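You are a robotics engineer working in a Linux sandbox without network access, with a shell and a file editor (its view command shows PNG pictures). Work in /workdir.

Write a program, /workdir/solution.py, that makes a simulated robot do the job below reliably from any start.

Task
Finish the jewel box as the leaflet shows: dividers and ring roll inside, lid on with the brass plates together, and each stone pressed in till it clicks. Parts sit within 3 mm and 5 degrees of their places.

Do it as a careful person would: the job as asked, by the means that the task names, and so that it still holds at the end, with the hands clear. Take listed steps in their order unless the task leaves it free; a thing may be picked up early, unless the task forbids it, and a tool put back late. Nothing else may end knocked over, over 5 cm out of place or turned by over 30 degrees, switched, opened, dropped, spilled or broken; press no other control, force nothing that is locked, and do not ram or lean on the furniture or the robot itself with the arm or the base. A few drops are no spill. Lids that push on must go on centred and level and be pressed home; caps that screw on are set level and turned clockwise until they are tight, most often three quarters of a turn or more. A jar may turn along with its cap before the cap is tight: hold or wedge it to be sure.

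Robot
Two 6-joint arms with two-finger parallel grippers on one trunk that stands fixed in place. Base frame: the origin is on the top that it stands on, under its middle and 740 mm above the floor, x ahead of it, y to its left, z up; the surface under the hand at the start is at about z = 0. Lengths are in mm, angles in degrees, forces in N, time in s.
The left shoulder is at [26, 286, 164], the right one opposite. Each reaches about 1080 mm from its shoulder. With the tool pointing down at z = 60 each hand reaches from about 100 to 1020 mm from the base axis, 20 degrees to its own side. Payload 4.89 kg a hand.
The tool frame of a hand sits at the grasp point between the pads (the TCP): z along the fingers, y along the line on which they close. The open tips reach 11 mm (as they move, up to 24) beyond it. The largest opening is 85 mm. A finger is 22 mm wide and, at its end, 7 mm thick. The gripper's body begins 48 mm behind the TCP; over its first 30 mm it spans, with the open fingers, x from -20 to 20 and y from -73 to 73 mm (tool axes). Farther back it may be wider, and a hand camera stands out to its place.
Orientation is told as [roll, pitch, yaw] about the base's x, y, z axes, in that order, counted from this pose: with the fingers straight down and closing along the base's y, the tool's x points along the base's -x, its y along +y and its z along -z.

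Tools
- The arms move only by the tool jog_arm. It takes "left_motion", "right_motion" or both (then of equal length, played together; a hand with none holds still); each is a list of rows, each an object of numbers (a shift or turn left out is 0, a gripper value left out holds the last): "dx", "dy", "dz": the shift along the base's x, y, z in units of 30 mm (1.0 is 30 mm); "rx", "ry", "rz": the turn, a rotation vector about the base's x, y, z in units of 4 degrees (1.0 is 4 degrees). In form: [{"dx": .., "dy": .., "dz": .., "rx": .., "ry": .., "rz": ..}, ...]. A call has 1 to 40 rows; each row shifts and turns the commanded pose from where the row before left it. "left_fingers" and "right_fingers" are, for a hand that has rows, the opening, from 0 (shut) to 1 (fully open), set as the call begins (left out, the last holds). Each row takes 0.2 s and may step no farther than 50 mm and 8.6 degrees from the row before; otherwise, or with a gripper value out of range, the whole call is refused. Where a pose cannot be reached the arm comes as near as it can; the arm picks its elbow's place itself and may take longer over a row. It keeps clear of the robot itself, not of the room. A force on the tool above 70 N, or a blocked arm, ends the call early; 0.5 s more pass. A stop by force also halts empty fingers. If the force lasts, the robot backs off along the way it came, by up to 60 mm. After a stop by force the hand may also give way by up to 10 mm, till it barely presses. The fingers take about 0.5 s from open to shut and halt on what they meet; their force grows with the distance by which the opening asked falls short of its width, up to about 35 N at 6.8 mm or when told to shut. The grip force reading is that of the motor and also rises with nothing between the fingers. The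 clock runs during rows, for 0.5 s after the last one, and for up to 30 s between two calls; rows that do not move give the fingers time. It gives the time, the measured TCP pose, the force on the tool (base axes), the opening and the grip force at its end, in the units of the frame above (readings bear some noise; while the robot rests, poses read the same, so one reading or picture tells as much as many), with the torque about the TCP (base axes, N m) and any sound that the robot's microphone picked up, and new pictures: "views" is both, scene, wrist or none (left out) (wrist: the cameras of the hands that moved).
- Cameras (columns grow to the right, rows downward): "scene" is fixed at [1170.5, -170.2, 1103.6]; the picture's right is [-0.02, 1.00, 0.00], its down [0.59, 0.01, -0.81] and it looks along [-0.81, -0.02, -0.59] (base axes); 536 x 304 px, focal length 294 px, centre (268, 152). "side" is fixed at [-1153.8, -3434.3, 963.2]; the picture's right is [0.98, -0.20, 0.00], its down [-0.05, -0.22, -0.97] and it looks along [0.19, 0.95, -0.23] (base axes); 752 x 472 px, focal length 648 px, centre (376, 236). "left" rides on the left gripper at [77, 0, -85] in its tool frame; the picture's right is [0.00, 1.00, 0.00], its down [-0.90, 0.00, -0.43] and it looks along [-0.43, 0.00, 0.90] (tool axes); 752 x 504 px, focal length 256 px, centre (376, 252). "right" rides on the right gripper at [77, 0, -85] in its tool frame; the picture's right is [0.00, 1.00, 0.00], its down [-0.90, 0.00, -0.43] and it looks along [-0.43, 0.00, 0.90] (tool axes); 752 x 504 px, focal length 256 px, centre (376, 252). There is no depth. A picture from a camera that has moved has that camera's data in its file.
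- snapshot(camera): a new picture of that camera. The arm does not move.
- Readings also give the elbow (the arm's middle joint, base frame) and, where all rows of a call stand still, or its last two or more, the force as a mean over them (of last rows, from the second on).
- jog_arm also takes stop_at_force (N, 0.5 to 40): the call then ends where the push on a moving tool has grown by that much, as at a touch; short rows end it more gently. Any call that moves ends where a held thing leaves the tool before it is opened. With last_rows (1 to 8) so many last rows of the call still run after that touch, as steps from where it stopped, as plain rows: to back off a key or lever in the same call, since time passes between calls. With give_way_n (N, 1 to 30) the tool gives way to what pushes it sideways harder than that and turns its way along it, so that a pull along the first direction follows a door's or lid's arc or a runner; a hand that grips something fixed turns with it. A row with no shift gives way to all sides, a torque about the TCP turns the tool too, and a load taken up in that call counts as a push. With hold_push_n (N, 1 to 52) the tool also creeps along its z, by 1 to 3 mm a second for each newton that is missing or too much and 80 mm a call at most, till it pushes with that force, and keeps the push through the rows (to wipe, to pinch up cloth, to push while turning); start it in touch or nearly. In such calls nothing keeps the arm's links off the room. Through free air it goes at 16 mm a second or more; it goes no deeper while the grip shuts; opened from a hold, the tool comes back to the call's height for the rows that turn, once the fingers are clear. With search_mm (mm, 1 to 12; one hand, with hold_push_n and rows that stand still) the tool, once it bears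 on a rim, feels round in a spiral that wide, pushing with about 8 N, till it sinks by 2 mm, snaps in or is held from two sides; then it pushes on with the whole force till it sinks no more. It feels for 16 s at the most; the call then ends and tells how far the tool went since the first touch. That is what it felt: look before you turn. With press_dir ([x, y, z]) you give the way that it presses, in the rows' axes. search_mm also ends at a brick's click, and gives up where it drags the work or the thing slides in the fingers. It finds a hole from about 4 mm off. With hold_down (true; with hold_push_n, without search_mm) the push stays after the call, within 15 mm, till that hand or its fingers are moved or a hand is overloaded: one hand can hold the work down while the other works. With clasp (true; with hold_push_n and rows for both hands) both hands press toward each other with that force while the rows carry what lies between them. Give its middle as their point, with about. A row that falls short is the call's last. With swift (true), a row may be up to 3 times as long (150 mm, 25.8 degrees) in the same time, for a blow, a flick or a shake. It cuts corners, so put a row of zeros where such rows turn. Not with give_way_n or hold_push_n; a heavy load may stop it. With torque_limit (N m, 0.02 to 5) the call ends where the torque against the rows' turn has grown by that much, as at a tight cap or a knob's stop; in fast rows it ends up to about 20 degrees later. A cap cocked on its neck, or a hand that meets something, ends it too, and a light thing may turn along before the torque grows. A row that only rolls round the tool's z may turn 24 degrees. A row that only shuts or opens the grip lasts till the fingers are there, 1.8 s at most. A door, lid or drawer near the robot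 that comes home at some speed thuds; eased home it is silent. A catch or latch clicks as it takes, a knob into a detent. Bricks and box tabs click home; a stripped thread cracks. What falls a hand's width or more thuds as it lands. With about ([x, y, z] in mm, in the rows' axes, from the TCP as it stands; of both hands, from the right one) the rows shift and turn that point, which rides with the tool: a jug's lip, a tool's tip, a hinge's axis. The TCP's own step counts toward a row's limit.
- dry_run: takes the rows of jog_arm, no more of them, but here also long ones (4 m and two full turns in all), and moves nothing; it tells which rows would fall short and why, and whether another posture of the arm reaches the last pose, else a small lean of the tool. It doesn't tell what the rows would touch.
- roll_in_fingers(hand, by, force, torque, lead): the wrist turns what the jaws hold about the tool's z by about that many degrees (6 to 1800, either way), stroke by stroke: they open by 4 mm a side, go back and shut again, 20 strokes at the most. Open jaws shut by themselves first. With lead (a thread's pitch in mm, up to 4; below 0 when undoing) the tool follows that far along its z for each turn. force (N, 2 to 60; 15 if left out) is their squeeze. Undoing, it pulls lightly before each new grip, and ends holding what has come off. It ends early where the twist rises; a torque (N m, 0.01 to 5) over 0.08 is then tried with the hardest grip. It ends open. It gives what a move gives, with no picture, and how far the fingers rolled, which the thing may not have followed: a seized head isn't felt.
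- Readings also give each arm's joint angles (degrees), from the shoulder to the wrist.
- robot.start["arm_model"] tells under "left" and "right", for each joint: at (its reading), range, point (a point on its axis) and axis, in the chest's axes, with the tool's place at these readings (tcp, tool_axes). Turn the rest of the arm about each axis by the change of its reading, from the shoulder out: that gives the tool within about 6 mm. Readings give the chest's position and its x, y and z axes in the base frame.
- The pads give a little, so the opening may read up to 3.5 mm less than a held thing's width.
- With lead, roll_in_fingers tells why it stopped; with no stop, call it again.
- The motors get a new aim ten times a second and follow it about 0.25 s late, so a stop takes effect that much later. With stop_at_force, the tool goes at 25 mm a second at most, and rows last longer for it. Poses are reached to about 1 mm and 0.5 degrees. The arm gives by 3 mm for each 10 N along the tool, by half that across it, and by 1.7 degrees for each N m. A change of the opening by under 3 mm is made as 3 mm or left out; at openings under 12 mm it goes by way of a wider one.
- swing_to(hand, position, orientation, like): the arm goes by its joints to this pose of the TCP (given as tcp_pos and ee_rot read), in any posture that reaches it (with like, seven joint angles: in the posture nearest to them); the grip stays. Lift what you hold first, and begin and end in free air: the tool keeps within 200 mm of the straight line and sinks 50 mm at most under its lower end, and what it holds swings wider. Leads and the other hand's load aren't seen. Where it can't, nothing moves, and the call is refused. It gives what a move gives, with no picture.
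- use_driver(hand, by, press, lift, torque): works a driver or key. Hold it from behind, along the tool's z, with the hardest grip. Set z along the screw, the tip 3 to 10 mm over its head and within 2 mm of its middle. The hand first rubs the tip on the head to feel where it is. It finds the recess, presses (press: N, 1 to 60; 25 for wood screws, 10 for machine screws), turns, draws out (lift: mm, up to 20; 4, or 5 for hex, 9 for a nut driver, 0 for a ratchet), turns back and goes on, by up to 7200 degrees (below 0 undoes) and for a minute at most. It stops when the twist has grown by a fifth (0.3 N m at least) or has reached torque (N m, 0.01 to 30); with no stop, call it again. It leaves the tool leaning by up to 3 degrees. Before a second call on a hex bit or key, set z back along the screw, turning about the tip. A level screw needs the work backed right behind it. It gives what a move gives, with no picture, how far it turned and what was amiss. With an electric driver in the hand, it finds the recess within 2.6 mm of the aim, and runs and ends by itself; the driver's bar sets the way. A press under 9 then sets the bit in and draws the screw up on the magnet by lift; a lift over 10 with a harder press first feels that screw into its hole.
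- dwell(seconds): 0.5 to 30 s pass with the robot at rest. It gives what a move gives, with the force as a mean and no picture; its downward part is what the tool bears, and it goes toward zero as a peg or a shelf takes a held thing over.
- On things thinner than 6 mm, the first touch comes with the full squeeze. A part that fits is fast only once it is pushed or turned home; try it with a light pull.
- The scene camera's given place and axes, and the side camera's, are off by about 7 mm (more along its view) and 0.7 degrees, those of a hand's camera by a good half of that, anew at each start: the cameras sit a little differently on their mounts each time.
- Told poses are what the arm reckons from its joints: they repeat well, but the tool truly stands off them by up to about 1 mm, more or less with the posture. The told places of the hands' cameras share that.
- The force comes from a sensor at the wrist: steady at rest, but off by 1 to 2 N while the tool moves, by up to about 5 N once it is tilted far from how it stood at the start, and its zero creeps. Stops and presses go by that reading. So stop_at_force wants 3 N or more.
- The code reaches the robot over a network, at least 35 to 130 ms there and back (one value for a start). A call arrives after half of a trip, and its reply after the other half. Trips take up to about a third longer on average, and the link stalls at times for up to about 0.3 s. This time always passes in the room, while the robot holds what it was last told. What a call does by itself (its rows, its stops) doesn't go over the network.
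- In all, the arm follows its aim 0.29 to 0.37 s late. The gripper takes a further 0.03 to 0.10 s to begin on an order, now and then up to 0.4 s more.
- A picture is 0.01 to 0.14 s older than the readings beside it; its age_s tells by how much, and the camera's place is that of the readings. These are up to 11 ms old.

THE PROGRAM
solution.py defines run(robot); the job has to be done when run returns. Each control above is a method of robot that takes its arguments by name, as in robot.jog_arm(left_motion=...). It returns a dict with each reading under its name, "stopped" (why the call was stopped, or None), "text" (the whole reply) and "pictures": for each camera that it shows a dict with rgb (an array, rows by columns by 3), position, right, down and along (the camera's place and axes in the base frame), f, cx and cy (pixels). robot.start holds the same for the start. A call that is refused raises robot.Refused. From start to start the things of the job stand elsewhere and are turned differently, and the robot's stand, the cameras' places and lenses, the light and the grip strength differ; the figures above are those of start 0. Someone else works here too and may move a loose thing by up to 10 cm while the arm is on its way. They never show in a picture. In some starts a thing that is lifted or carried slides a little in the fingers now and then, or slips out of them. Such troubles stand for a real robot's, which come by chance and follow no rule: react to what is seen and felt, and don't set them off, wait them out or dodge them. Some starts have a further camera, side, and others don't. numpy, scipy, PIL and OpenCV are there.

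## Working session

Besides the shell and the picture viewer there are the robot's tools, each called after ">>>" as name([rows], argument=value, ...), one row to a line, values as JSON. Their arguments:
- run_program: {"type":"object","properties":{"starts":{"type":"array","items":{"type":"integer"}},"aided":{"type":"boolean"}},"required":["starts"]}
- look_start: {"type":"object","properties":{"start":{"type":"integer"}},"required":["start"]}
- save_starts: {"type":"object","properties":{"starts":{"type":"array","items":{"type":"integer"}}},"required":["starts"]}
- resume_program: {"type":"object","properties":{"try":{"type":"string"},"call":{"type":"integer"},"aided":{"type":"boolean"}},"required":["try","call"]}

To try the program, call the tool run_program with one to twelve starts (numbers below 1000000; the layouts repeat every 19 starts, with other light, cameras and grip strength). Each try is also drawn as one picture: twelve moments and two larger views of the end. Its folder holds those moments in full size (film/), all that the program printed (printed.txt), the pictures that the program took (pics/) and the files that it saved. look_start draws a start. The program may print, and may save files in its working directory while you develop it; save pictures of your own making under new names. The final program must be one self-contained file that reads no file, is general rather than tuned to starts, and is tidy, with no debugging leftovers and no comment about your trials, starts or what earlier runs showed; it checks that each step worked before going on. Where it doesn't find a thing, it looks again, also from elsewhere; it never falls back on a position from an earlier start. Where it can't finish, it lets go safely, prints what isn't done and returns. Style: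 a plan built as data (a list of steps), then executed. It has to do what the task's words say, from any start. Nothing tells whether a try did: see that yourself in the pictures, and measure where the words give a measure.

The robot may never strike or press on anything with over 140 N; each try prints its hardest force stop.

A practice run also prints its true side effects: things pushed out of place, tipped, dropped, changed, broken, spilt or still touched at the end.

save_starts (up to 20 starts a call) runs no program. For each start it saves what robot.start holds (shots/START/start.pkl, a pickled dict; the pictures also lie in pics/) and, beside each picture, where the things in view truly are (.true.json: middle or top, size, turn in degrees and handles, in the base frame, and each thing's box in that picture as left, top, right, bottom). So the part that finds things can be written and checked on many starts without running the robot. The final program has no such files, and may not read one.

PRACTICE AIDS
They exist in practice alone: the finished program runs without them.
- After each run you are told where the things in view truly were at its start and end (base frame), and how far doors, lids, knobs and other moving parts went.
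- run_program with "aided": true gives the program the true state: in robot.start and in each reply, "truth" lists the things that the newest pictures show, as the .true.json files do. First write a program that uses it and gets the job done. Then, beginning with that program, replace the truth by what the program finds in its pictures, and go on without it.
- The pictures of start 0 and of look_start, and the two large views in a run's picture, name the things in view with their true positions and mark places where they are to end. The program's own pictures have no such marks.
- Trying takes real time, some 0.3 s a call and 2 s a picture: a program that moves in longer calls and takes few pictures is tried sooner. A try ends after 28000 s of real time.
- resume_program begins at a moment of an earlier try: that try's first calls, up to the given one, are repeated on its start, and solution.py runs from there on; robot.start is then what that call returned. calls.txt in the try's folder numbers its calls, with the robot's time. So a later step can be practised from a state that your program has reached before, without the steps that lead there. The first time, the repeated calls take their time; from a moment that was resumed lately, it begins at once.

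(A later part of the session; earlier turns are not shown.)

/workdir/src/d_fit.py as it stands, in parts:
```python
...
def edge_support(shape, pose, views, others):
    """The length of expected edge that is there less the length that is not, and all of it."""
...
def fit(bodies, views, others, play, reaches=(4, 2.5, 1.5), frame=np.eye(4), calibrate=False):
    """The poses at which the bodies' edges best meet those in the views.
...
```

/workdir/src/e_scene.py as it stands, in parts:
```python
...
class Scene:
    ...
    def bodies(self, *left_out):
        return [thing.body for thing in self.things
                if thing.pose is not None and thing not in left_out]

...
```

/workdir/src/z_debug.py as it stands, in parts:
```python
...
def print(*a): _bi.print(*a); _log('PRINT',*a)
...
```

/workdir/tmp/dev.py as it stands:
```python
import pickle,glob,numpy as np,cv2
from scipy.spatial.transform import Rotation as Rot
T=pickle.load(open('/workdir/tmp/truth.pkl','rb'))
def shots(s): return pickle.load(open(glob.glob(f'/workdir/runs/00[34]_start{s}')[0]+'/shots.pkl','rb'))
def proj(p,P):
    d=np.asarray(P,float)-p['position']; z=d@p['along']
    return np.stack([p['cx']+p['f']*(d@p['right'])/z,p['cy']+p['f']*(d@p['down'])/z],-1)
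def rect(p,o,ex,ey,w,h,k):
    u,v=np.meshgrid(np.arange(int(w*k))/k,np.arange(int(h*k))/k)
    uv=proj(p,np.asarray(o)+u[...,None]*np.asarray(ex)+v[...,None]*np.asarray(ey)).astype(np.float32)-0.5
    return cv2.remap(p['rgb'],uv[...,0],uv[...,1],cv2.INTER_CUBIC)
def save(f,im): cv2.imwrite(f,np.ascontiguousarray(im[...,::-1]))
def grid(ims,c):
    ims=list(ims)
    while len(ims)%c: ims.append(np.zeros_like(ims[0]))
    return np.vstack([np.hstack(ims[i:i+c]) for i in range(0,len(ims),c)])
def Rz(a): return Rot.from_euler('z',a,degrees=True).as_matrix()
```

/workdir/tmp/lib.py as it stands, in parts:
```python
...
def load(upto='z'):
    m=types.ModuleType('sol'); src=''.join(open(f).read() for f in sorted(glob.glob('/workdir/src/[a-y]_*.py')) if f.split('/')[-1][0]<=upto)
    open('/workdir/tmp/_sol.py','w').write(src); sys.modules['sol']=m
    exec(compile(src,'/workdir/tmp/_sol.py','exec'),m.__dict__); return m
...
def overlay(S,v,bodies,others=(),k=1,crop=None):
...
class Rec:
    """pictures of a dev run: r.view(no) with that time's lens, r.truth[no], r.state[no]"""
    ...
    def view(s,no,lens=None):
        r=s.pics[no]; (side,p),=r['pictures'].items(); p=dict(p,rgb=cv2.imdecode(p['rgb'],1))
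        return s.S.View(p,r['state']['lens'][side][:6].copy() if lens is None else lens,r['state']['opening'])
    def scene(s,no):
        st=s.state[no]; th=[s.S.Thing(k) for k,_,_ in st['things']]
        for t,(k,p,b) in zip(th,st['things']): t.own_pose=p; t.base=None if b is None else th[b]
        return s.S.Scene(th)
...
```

```bash
cd /workdir; for s in 0 4; do echo == $s; grep -v '^  ' runs/011_start$s/log.txt | awk '/settle lid v1/{f=1} f' | cut -c1-170 | head -48; done; grep -c search_mm runs/011*/log.txt; grep 'find ' runs/011*/log.txt | cut -c1-150
```

```text
== 0
[119 p26 t170] settle lid v1 [   0.77 3338.49] [434.3, -199.3, 23.0] y-91.7 T0.0 ERR [-0.7, -0.3, -0.0] y0.3 trueT0
[120 p26 t170] choose_move lid left cost 4 final True open 38 tooltilt 0
[122 p27 t173] refit lid 0.7 [434.5, -199.3, 22.9] y-91.7 T0.2 ERR [-0.5, -0.3, -0.1] y0.3 trueT0
[126 p27 t181]    jog {'stop_at_force': 8} [435.0, -200.2, 51.4] F [0.2, 0.1, 0.2] w 38.4   
[132 p28 t188] check_hold lid d [0.1 0.2 0.8] [-0.  -0.2  0.1] w19.8 held: [434.8, -199.3, 41.3] y-91.5 T0.2 ERR [-0.2, -0.3, 0.3] y-0.5 trueT0
[135 p29 t192] check_hold lid d [-0.3  0.3  0.9] [-0.   0.1 -0.2] w19.8 held: [368.8, 43.5, 85.4] y-159.6 T0.1 ERR [-0.2, 0.5, 0.4] y-0.6 trueT0
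[135 p29 t192] refit box 0.72 [364.9, 87.6, 20.9] y-159.7 T0.0 ERR [-0.1, 0.6, -0.1] y0.3 trueT0
[141 p29 t200]    jog {'stop_at_force': 6} [364.6, 87.2, 85.7] F [0.2, 0.1, -1.6] w 19.8 stopped in row 9 (left hand): TOUCH  
[142 p29 t202]    jog {'stop_at_force': 15} [364.6, 87.1, 85.5] F [0.4, 0.1, -1.3] w 19.8 stopped in row 6 (left hand): TOUCH  
[148 p30 t208] refit lid 0.74 [364.7, 88.1, 57.9] y-159.1 T0.0 ERR [-0.3, 1.1, -0.1] y-0.1 trueT0
[148 p30 t208] confirm lid True [0. 0.]
[151 p31 t211] settle oval v1 [  0.91 206.13] [158.8, -8.1, 8.0] y32.6 T0.0 ERR [-0.2, -0.1, -0.0] y-3.4 trueT0
[154 p32 t213] settle oval v2 [  0.88 642.18] [158.8, -8.0, 8.0] y32.3 T0.0 ERR [-0.2, -0.0, -0.0] y-3.7 trueT0
[155 p32 t213] choose_move oval left cost 4 final True open 40 tooltilt 0
[157 p33 t218] refit oval 0.73 [159.0, -7.5, 7.3] y32.9 T0.0 ERR [-0.0, 0.5, -0.7] y-3.1 trueT0
[161 p33 t225]    jog {'stop_at_force': 8} [158.6, -7.6, 30.7] F [0.4, 0.0, 0.1] w 39.7   
[167 p33 t234] PRINT oval: the fingers missed the oval stone
[171 p34 t237] settle oval v1 [  0.94 154.67] [158.4, -7.1, 8.0] y32.5 T0.0 ERR [0.4, 0.9, -0.0] y-3.5 trueT0
[174 p35 t239] settle oval v2 [  0.85 653.86] [158.4, -7.1, 8.0] y32.1 T0.0 ERR [0.4, 0.9, -0.0] y-3.9 trueT0
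[175 p35 t239] choose_move oval left cost 4 final True open 40 tooltilt 0
[177 p36 t242] refit oval 0.64 [158.4, -7.2, 7.7] y32.6 T0.0 ERR [0.4, 0.8, -0.3] y-3.4 trueT0
[181 p36 t249]    jog {'stop_at_force': 8} [158.4, -6.7, 30.7] F [0.2, 0.2, -0.1] w 40.0   
[187 p36 t258] PRINT oval: the fingers missed the oval stone
[191 p37 t261] settle oval v1 [  0.93 269.07] [157.9, -6.1, 8.0] y31.5 T0.0 ERR [-0.1, 0.9, -0.0] y-4.5 trueT0
[194 p38 t264] settle oval v2 [  0.85 549.08] [158.1, -6.2, 8.0] y32.5 T0.0 ERR [0.1, 0.8, -0.0] y-3.5 trueT0
[195 p38 t264] choose_move oval left cost 4 final True open 40 tooltilt 0
[197 p39 t266] refit oval 0.66 [158.1, -6.6, 7.5] y34.0 T0.0 ERR [0.1, 0.4, -0.5] y-2.0 trueT0
[201 p39 t273]    jog {'stop_at_force': 8} [158.8, -7.0, 31.0] F [-0.1, 0.3, 0.0] w 40.0   
[207 p39 t282] PRINT oval: the fingers missed the oval stone
[211 p40 t286] settle oval v1 [  0.94 207.96] [157.4, -5.7, 8.0] y32.2 T0.0 ERR [-0.6, 1.3, -0.0] y-3.8 trueT0
[214 p41 t288] settle oval v2 [  0.86 576.49] [157.5, -5.8, 8.0] y33.5 T0.0 ERR [-0.5, 1.2, -0.0] y-2.5 trueT0
[215 p41 t288] choose_move oval left cost 5 final True open 40 tooltilt 0
[217 p42 t291] refit oval 0.64 [157.6, -6.0, 7.6] y34.5 T0.0 ERR [-0.4, 1.0, -0.4] y-1.5 trueT0
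[221 p42 t298]    jog {'stop_at_force': 8} [158.0, -5.3, 30.0] F [0.3, 0.5, -0.6] w 40.0   
[227 p42 t306] PRINT oval: the fingers missed the oval stone
[228 p42 t308] PRINT Not done: oval, oval, round, round, square, square
[229 p42 t314] END cpu 21 wall 298
== 4
[136 p30 t212] settle lid v1 [   0.78 2955.11] [565.7, -168.6, 23.0] y75.2 T0.0 ERR [1.7, -0.6, -0.0] y0.2 trueT0
[137 p30 t212] choose_move lid right cost 11 final True open 38 tooltilt 0
[139 p31 t217] refit lid 0.68 [565.6, -168.4, 22.6] y75.2 T0.1 ERR [1.6, -0.4, -0.4] y0.2 trueT0
[143 p31 t225]    jog {'stop_at_force': 8} [565.4, -168.3, 49.3] F [-1.0, 0.4, -0.2] w 38.5   
[149 p32 t232] check_hold lid d [-0.3  0.1  0.2] [-0.   0.  -0.4] w20.4 held: [565.5, -167.5, 41.0] y75.0 T0.0 ERR [0.5, 0.5, 0.0] y-0.0 trueT0
[152 p33 t240] check_hold lid d [ 1.4  0.1 -1.2] [ 0.1 -1.  -0.4] w20.0 held: [321.0, 98.7, 84.7] y-93.9 T0.3 ERR [-0.0, -0.3, 0.7] y-6.9 trueT0
[152 p33 t240] refit box 0.7 [334.8, 82.2, 21.0] y-93.9 T0.0 ERR [-0.2, 0.2, -0.0] y0.1 trueT0
[158 p33 t247]    jog {'stop_at_force': 6} [334.8, 82.3, 93.7] F [-0.7, 0.2, -2.6] w 20.0 stopped in row 5 (right hand): TOUCH  
[159 p33 t265]    jog {'hold_push_n': 10, 'search_mm': 4, 'press_dir': [0, 0, -1]} [335.5, 82.7, 91.1] F [-2.6, 1.0, 4.9] w 20.0  [0.7, 0.6, -2.5] 
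[160 p33 t266]    jog {'stop_at_force': 6} [335.6, 82.5, 91.1] F [-0.2, 0.8, -1.4] w 19.6 stopped in row 4 (right hand): TOUCH  
[160 p33 t266] PRINT lid: the lid does not go in
[164 p33 t275]    jog {'stop_at_force': 4} [490.0, -179.2, 52.5] F [-0.2, 0.8, -1.9] w 20.0 stopped in row 11 (right hand): TOUCH  
[169 p34 t280] settle lid v1 [   0.78 2951.8 ] [490.7, -179.2, 23.0] y-84.1 T0.0 ERR [0.7, -0.2, -0.0] y0.9 trueT0
[170 p34 t280] choose_move lid right cost 2 final True open 38 tooltilt 0
[172 p35 t284] refit lid 0.67 [490.6, -179.2, 22.5] y-84.2 T0.1 ERR [0.6, -0.2, -0.5] y0.8 trueT0
[176 p35 t292]    jog {'stop_at_force': 8} [490.2, -179.8, 50.5] F [-0.9, 0.6, -0.3] w 38.5   
[182 p36 t299] check_hold lid d [-0.  -0.1  0.4] [-0.1 -0.1  0.5] w20.0 held: [489.7, -179.1, 40.9] y-84.1 T0.1 ERR [-0.3, -0.1, -0.1] y0.9 trueT0
[185 p37 t304] check_hold lid d [-0.3 -0.1  0.5] [-0.1  0.   0.4] w20.0 held: [376.9, 91.1, 84.8] y-93.8 T0.3 ERR [-0.1, 0.1, -0.2] y1.2 trueT0
[185 p37 t304] refit box 0.77 [334.6, 82.2, 21.0] y-93.7 T0.0 ERR [-0.4, 0.2, 0.0] y0.3 trueT0
[191 p37 t312]    jog {'stop_at_force': 6} [335.0, 82.4, 85.0] F [-0.3, 0.8, -1.8] w 20.0 stopped in row 9 (right hand): TOUCH  
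[192 p37 t314]    jog {'stop_at_force': 15} [335.0, 82.4, 85.0] F [-0.1, 0.7, -1.7] w 20.0 stopped in row 6 (right hand): TOUCH  
[198 p38 t320] refit lid 0.76 [334.1, 82.6, 58.0] y-93.8 T0.0 ERR [0.1, 0.6, -0.0] y0.2 trueT0
[198 p38 t320] confirm lid True [0. 0.]
[201 p39 t322] settle oval v1 [  0.97 183.7 ] [214.3, 15.7, 8.0] y94.5 T0.0 ERR [1.3, -0.3, -0.0] y3.5 trueT0
[204 p40 t324] settle oval v2 [  0.84 265.37] [214.4, 15.9, 8.0] y96.6 T0.0 ERR [1.4, -0.1, 0.0] y5.6 trueT0
[205 p40 t324] choose_move oval right cost 0 final True open 40 tooltilt 0
[207 p41 t328] refit oval 0.56 [214.1, 15.7, 7.8] y95.0 T0.0 ERR [1.1, -0.3, -0.2] y4.0 trueT0
[211 p41 t335]    jog {'stop_at_force': 8} [214.0, 16.3, 31.6] F [-1.2, 0.4, 0.5] w 40.0   
[216 p41 t341]    jog {} [214.3, 15.1, 48.7] F [0.4, 1.4, -0.2] w 0.0 stopped in row 4 (right hand): the held thing left the tool; the commanded pose is now the measured 
[216 p41 t341] PRINT oval: the oval stone slipped out of the fingers
[220 p42 t345] settle oval v1 [  0.94 129.04] [429.2, -45.5, 8.0] y11.0 T0.0 ERR [1.2, 0.5, -0.0] y-3.0 trueT0
[223 p43 t348] settle oval v2 [  0.85 427.36] [428.5, -45.7, 8.0] y16.3 T0.0 ERR [0.5, 0.3, -0.0] y2.3 trueT0
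[224 p43 t348] choose_move oval right cost 3 final True open 40 tooltilt 0
[226 p44 t351] refit oval 0.68 [428.6, -45.8, 7.4] y16.8 T0.0 ERR [0.6, 0.2, -0.6] y2.8 trueT0
[230 p44 t358]    jog {'stop_at_force': 8} [428.7, -46.7, 30.2] F [-0.6, 0.5, -0.6] w 40.0   
[236 p44 t366] PRINT oval: the fingers missed the oval stone
[240 p45 t370] settle oval v1 [  0.95 168.64] [428.4, -46.4, 8.0] y11.3 T0.0 ERR [0.4, 0.6, -0.0] y-2.7 trueT0
[243 p46 t372] settle oval v2 [  0.85 441.99] [428.4, -46.3, 8.0] y10.6 T0.0 ERR [0.4, 0.7, 0.0] y-3.4 trueT0
[244 p46 t372] choose_move oval right cost 3 final True open 40 tooltilt 0
[246 p47 t374] refit oval 0.64 [428.4, -46.5, 7.6] y11.1 T0.0 ERR [0.4, 0.5, -0.4] y-2.9 trueT0
[250 p47 t381]    jog {'stop_at_force': 8} [428.0, -46.7, 31.0] F [-0.2, 1.2, 0.1] w 40.0   
[256 p47 t390] PRINT oval: the fingers missed the oval stone
[260 p48 t393] settle oval v1 [  0.96 166.06] [428.6, -46.4, 8.0] y12.0 T0.0 ERR [0.6, 0.6, -0.0] y-2.0 trueT0
[263 p49 t395] settle oval v2 [  0.85 473.81] [428.6, -46.2, 8.0] y10.8 T0.0 ERR [0.6, 0.8, 0.0] y-3.2 trueT0
[264 p49 t395] choose_move oval right cost 3 final True open 40 tooltilt 0
[266 p50 t398] refit oval 0.67 [428.5, -46.4, 7.4] y11.5 T0.0 ERR [0.5, 0.6, -0.6] y-2.5 trueT0
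[270 p50 t404]    jog {'stop_at_force': 8} [428.5, -46.9, 30.7] F [-0.7, 1.4, 0.1] w 39.6   
[276 p50 t413] PRINT oval: the fingers missed the oval stone
runs/011_start0/log.txt:0
runs/011_start1/log.txt:0
runs/011_start4/log.txt:1
runs/011_start9/log.txt:0
runs/011_start0/log.txt:[14 p4 t19] find square v4 False None
runs/011_start0/log.txt:[26 p8 t40] find square v4 False None
runs/011_start1/log.txt:[14 p4 t18] find tray v4 False None
runs/011_start1/log.txt:[14 p4 t18] find bead v4 False None
runs/011_start1/log.txt:[26 p8 t44] find tray v4 False None
runs/011_start1/log.txt:[26 p8 t44] find bead v4 False None
runs/011_start9/log.txt:[14 p4 t18] find tray v4 False None
runs/011_start9/log.txt:[14 p4 t18] find bead v4 False None
runs/011_start9/log.txt:[26 p8 t44] find tray v4 False None
runs/011_start9/log.txt:[26 p8 t44] find bead v4 False None
```

```bash
cd /workdir/tmp && python - <<'EOF'
from lib import *
S=load()
for st,rng in((0,range(160,167)),(4,range(210,217)),(4,range(230,235))):
    r=Rec(S,(11,st)); h='left' if st==0 else 'right'
    for i in rng:
        n,kw,x=r.rec[i]
        if n=='jog_arm': print(i,len(kw[h+'_motion']),kw.get(h+'_fingers'),x['t'],x[h+'_tcp_pos'],x[h+'_width'],x[h+'_gripper_force'],x[h+'_wrist_force'],(x['stopped'] or '')[:60])
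    print()
EOF
```

```text
160 9 None 224.9 [158.6, -7.6, 30.7] 39.7 0.1 [0.4, 0.0, 0.1] 
161 3 None 226.2 [158.6, -7.6, 30.7] 39.7 0.1 [-0.1, 0.2, 0.0] 
162 3 None 227.5 [159.4, -7.6, 29.7] 39.7 0.1 [-0.4, 0.0, -0.1] 
163 3 None 228.9 [158.8, -7.7, 30.3] 39.7 0.1 [-0.3, 0.3, -0.2] 
164 3 0.0 230.4 [158.8, -7.7, 30.4] 32.0 35.0 [-0.3, 0.4, -0.2] 
165 3 0.47058823529411764 231.9 [158.8, -7.7, 30.4] 40.3 0.0 [-0.3, 0.0, -0.4] 
166 4 None 233.5 [158.9, -7.5, 68.5] 40.3 0.2 [-0.2, 0.0, -0.8] 

210 9 None 334.7 [214.0, 16.3, 31.6] 40.0 0.1 [-1.2, 0.4, 0.5] 
211 3 None 336.0 [213.9, 16.5, 30.4] 40.0 0.1 [0.0, 1.0, -0.4] 
212 3 None 337.4 [213.9, 15.1, 30.4] 40.0 0.0 [-0.7, 1.2, -0.1] 
213 3 None 338.7 [214.6, 15.7, 31.3] 40.0 0.1 [0.3, 1.0, -0.1] 
214 3 0.0 340.2 [215.8, 16.7, 38.1] 22.9 41.7 [-0.1, -0.3, 17.8] 
215 4 None 341.3 [214.3, 15.1, 48.7] 0.0 33.8 [0.4, 1.4, -0.2] stopped in row 4 (right hand): the held thing left the tool;
216 5 None 343.1 [214.7, 15.3, 93.8] 0.0 32.8 [0.2, 1.2, 0.0] 

230 3 None 359.0 [428.6, -45.0, 30.1] 40.3 0.0 [-0.3, 1.0, 0.1] 
231 3 None 360.4 [428.6, -45.0, 30.1] 40.3 0.0 [-0.9, 1.0, 0.1] 
232 3 None 361.7 [428.9, -46.3, 31.0] 40.3 0.1 [-0.6, 0.9, -0.1] 
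233 3 0.0 363.2 [428.9, -46.3, 31.1] 31.8 41.9 [-0.9, 0.8, 0.2] 
234 3 0.47058823529411764 364.8 [428.9, -46.3, 31.0] 40.3 0.0 [-0.9, 0.9, -0.3] 
```

```bash
cd /workdir/tmp && cat > t_aim.py <<'EOF'
from lib import *
np.set_printoptions(suppress=True,precision=2,linewidth=200)
S=load()
for st in (0,1):
    r=Rec(S,(11,st)); h='left'; cur=np.array(r.start[h+'_tcp_pos']); cmd=cur.copy()
    for i,(n,kw,x) in enumerate(r.rec):
        if n=='jog_arm' and h+'_motion' in kw:
            d=np.array([[q.get(k,0) for k in('dx','dy','dz')] for q in kw[h+'_motion']]).sum(0)*30
            new=np.array(x[h+'_tcp_pos']); cmd=cmd+d
            if x['stopped']: cmd=new.copy()
            if (st==0 and (30<i<52 or 155<i<166)) or (st==1 and 30<i<50): print(i,len(kw[h+'_motion']),'cmd',d,'meas-cmd',new-cur-d,'cum',new-cmd,'F' if 'stop_at_force' in kw else '','S' if x['stopped'] else '')
            cur=new
    print()
EOF
python t_aim.py
```

```text
32 3 cmd [ 0.77 -0.51 -0.58] meas-cmd [ 0.73 -0.79 -0.62] cum [-0.56  0.6  -1.16]  
33 3 cmd [-0.73  0.79  0.62] meas-cmd [-0.37  0.11  0.38] cum [-0.93  0.72 -0.77]  
34 3 cmd [ 0.37 -0.11 -0.38] meas-cmd [-0.47  0.21  0.38] cum [-1.4   0.93 -0.39]  
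35 11 cmd [ -0.26  -0.01 -47.38] meas-cmd [0.66 0.11 0.28] cum [-0.74  1.04 -0.12] F 
36 3 cmd [-0.66 -0.11 -0.28] meas-cmd [0.76 0.11 0.28] cum [0.01 1.15 0.16]  
37 3 cmd [-0.76 -0.11 -0.28] meas-cmd [-0.34 -1.09 -1.12] cum [-0.33  0.06 -0.96]  
38 3 cmd [0.34 1.09 1.12] meas-cmd [-0.14  0.51  0.48] cum [-0.48  0.58 -0.49]  
39 3 cmd [0. 0. 0.] meas-cmd [0. 0. 0.] cum [-0.48  0.58 -0.49]  
40 4 cmd [ 0.  0. 18.] meas-cmd [ 0.1 -0.2  0.1] cum [-0.38  0.38 -0.39]  
43 28 cmd [  -9.09 -220.05   33.74] meas-cmd [-0.61  1.05  0.66] cum [-0.99  1.43  0.27]  
45 3 cmd [  0.49  -1.06 -11.56] meas-cmd [-0.49  0.26 -0.54] cum [-1.48  1.69 -0.27]  
46 3 cmd [ 0.49 -0.26  0.54] meas-cmd [ 0.31  0.36 -0.04] cum [-1.17  2.05 -0.31]  
47 3 cmd [-0.31 -0.36  0.04] meas-cmd [ 0.11 -0.54 -0.24] cum [-1.06  1.51 -0.54]  
48 22 cmd [ -0.11   0.54 -40.76] meas-cmd [ 0.01 -0.54  4.06] cum [0. 0. 0.] F S
49 3 cmd [0. 0. 0.] meas-cmd [0. 0. 0.] cum [0. 0. 0.]  
50 5 cmd [ 0.  0. 64.] meas-cmd [-0.4  0.1 -0.2] cum [-0.4  0.1 -0.2]  
157 3 cmd [ 0.25 -0.03 -0.5 ] meas-cmd [-0.15  0.13 -0.4 ] cum [ 0.54  0.86 -0.21]  
158 3 cmd [ 0.15 -0.13  0.4 ] meas-cmd [-0.25  0.23  0.7 ] cum [0.29 1.08 0.49]  
159 3 cmd [ 0.25 -0.23 -0.7 ] meas-cmd [ 0.45 -0.47 -0.6 ] cum [ 0.73  0.61 -0.11]  
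160 9 cmd [ -0.45   0.47 -37.4 ] meas-cmd [-0.35 -0.07  0.4 ] cum [0.38 0.53 0.29] F 
161 3 cmd [ 0.35  0.07 -0.4 ] meas-cmd [-0.35 -0.07  0.4 ] cum [0.03 0.46 0.69]  
162 3 cmd [ 0.35  0.07 -0.4 ] meas-cmd [ 0.45 -0.07 -0.6 ] cum [0.48 0.39 0.09]  
163 3 cmd [-0.45  0.07  0.6 ] meas-cmd [-0.15 -0.17  0.  ] cum [0.32 0.21 0.09]  
164 3 cmd [0. 0. 0.] meas-cmd [0.  0.  0.1] cum [0.32 0.21 0.19]  
165 3 cmd [0. 0. 0.] meas-cmd [0. 0. 0.] cum [0.32 0.21 0.19]  

32 3 cmd [ 0.75  0.7  -0.13] meas-cmd [ 0.35 -0.3   0.33] cum [-1.61 -2.94 -0.02]  
33 3 cmd [-0.35  0.3  -0.33] meas-cmd [ 0.15  0.7  -0.87] cum [-1.46 -2.24 -0.9 ]  
34 3 cmd [-0.15 -0.7   0.87] meas-cmd [-0.65 -0.8   0.23] cum [-2.11 -3.03 -0.67]  
35 11 cmd [  0.5    0.88 -47.23] meas-cmd [0.8  0.42 0.83] cum [-1.3  -2.62  0.15] F 
36 3 cmd [-0.8  -0.42 -0.83] meas-cmd [-0.2   0.02 -0.47] cum [-1.5  -2.6  -0.32]  
37 3 cmd [ 0.2  -0.02  0.47] meas-cmd [-0.2   0.02 -0.47] cum [-1.7  -2.59 -0.8 ]  
38 3 cmd [ 0.2  -0.02  0.47] meas-cmd [-0.2  -0.18  0.63] cum [-1.89 -2.77 -0.17]  
39 3 cmd [0. 0. 0.] meas-cmd [0. 0. 0.] cum [-1.89 -2.77 -0.17]  
40 4 cmd [ 0.  0. 18.] meas-cmd [ 1.  -0.4 -0.5] cum [-0.89 -3.17 -0.67]  
43 13 cmd [   8.77 -222.76   34.59] meas-cmd [-0.07 -0.14  0.01] cum [-0.97 -3.31 -0.66]  
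45 3 cmd [  0.15  -0.12 -10.96] meas-cmd [-0.15  0.32  0.16] cum [-1.11 -2.99 -0.5 ]  
46 3 cmd [ 0.15 -0.32 -0.16] meas-cmd [0.25 0.02 0.46] cum [-0.86 -2.97 -0.04]  
47 3 cmd [-0.25 -0.02 -0.46] meas-cmd [0.15 0.02 0.36] cum [-0.7  -2.95  0.33]  
48 22 cmd [ -0.15  -0.02 -41.36] meas-cmd [-0.05  0.22  3.76] cum [0. 0. 0.] F S
49 3 cmd [0. 0. 0.] meas-cmd [ 0.   0.1 -0.1] cum [ 0.   0.1 -0.1]  
```

```bash
cd /workdir/tmp && cat > t_hold.py <<'EOF'
from lib import *
np.set_printoptions(suppress=True,precision=1,linewidth=200)
S=load(); inv=np.linalg.inv
ims=[]
for run,st in [(11,4),(11,0)]:
    r=Rec(S,(run,st))
    for no,s in r.state.items():
        if s['load'] is None: continue
        sc=r.scene(no); part=sc.things[s['load']]; v=r.view(no); p=v.tool@s['hold']; others=sc.bodies(part)
        sup=S.edge_support(part.shape,p,[v],others)
        tight=S.fit([(part.shape,p)],[v],others,(.3,.3,.3,.1,.3,.3),(2,1.5),frame=v.tool)[0]
        print(st,no,part.kind,np.round(sup),np.round(S.edge_support(part.shape,tight,[v],others)))
        if st==4 and no in(12,18,28,32,33,37): ims.append(overlay(S,v,[(part.shape,p)]))
save('a.png',grid(ims,2))
EOF
OMP_NUM_THREADS=1 python t_hold.py
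```

```text
4 11 short divider [ 74. 244.] [115. 244.]
4 12 short divider [ 84. 244.] [116. 249.]
4 17 long divider [198. 461.] [244. 466.]
4 18 long divider [137. 461.] [291. 475.]
4 27 ring roll [ 320. 1126.] [ 350. 1129.]
4 28 ring roll [ 249. 1126.] [ 343. 1120.]
4 32 lid [ 686. 2268.] [ 912. 2267.]
4 33 lid [-298. 2268.] [-253. 2282.]
4 36 lid [ 470. 3089.] [ 698. 3093.]
4 37 lid [ 345. 3089.] [ 648. 3087.]
0 11 short divider [ 31. 264.] [ 53. 269.]
0 12 short divider [ 64. 264.] [103. 269.]
0 17 long divider [ 96. 365.] [155. 371.]
0 18 long divider [136. 365.] [145. 371.]
0 23 ring roll [ 298. 1145.] [ 347. 1146.]
0 24 ring roll [ 228. 1145.] [ 313. 1152.]
0 28 lid [ 399. 3375.] [ 763. 3353.]
0 29 lid [ 412. 3375.] [ 878. 3345.]
```

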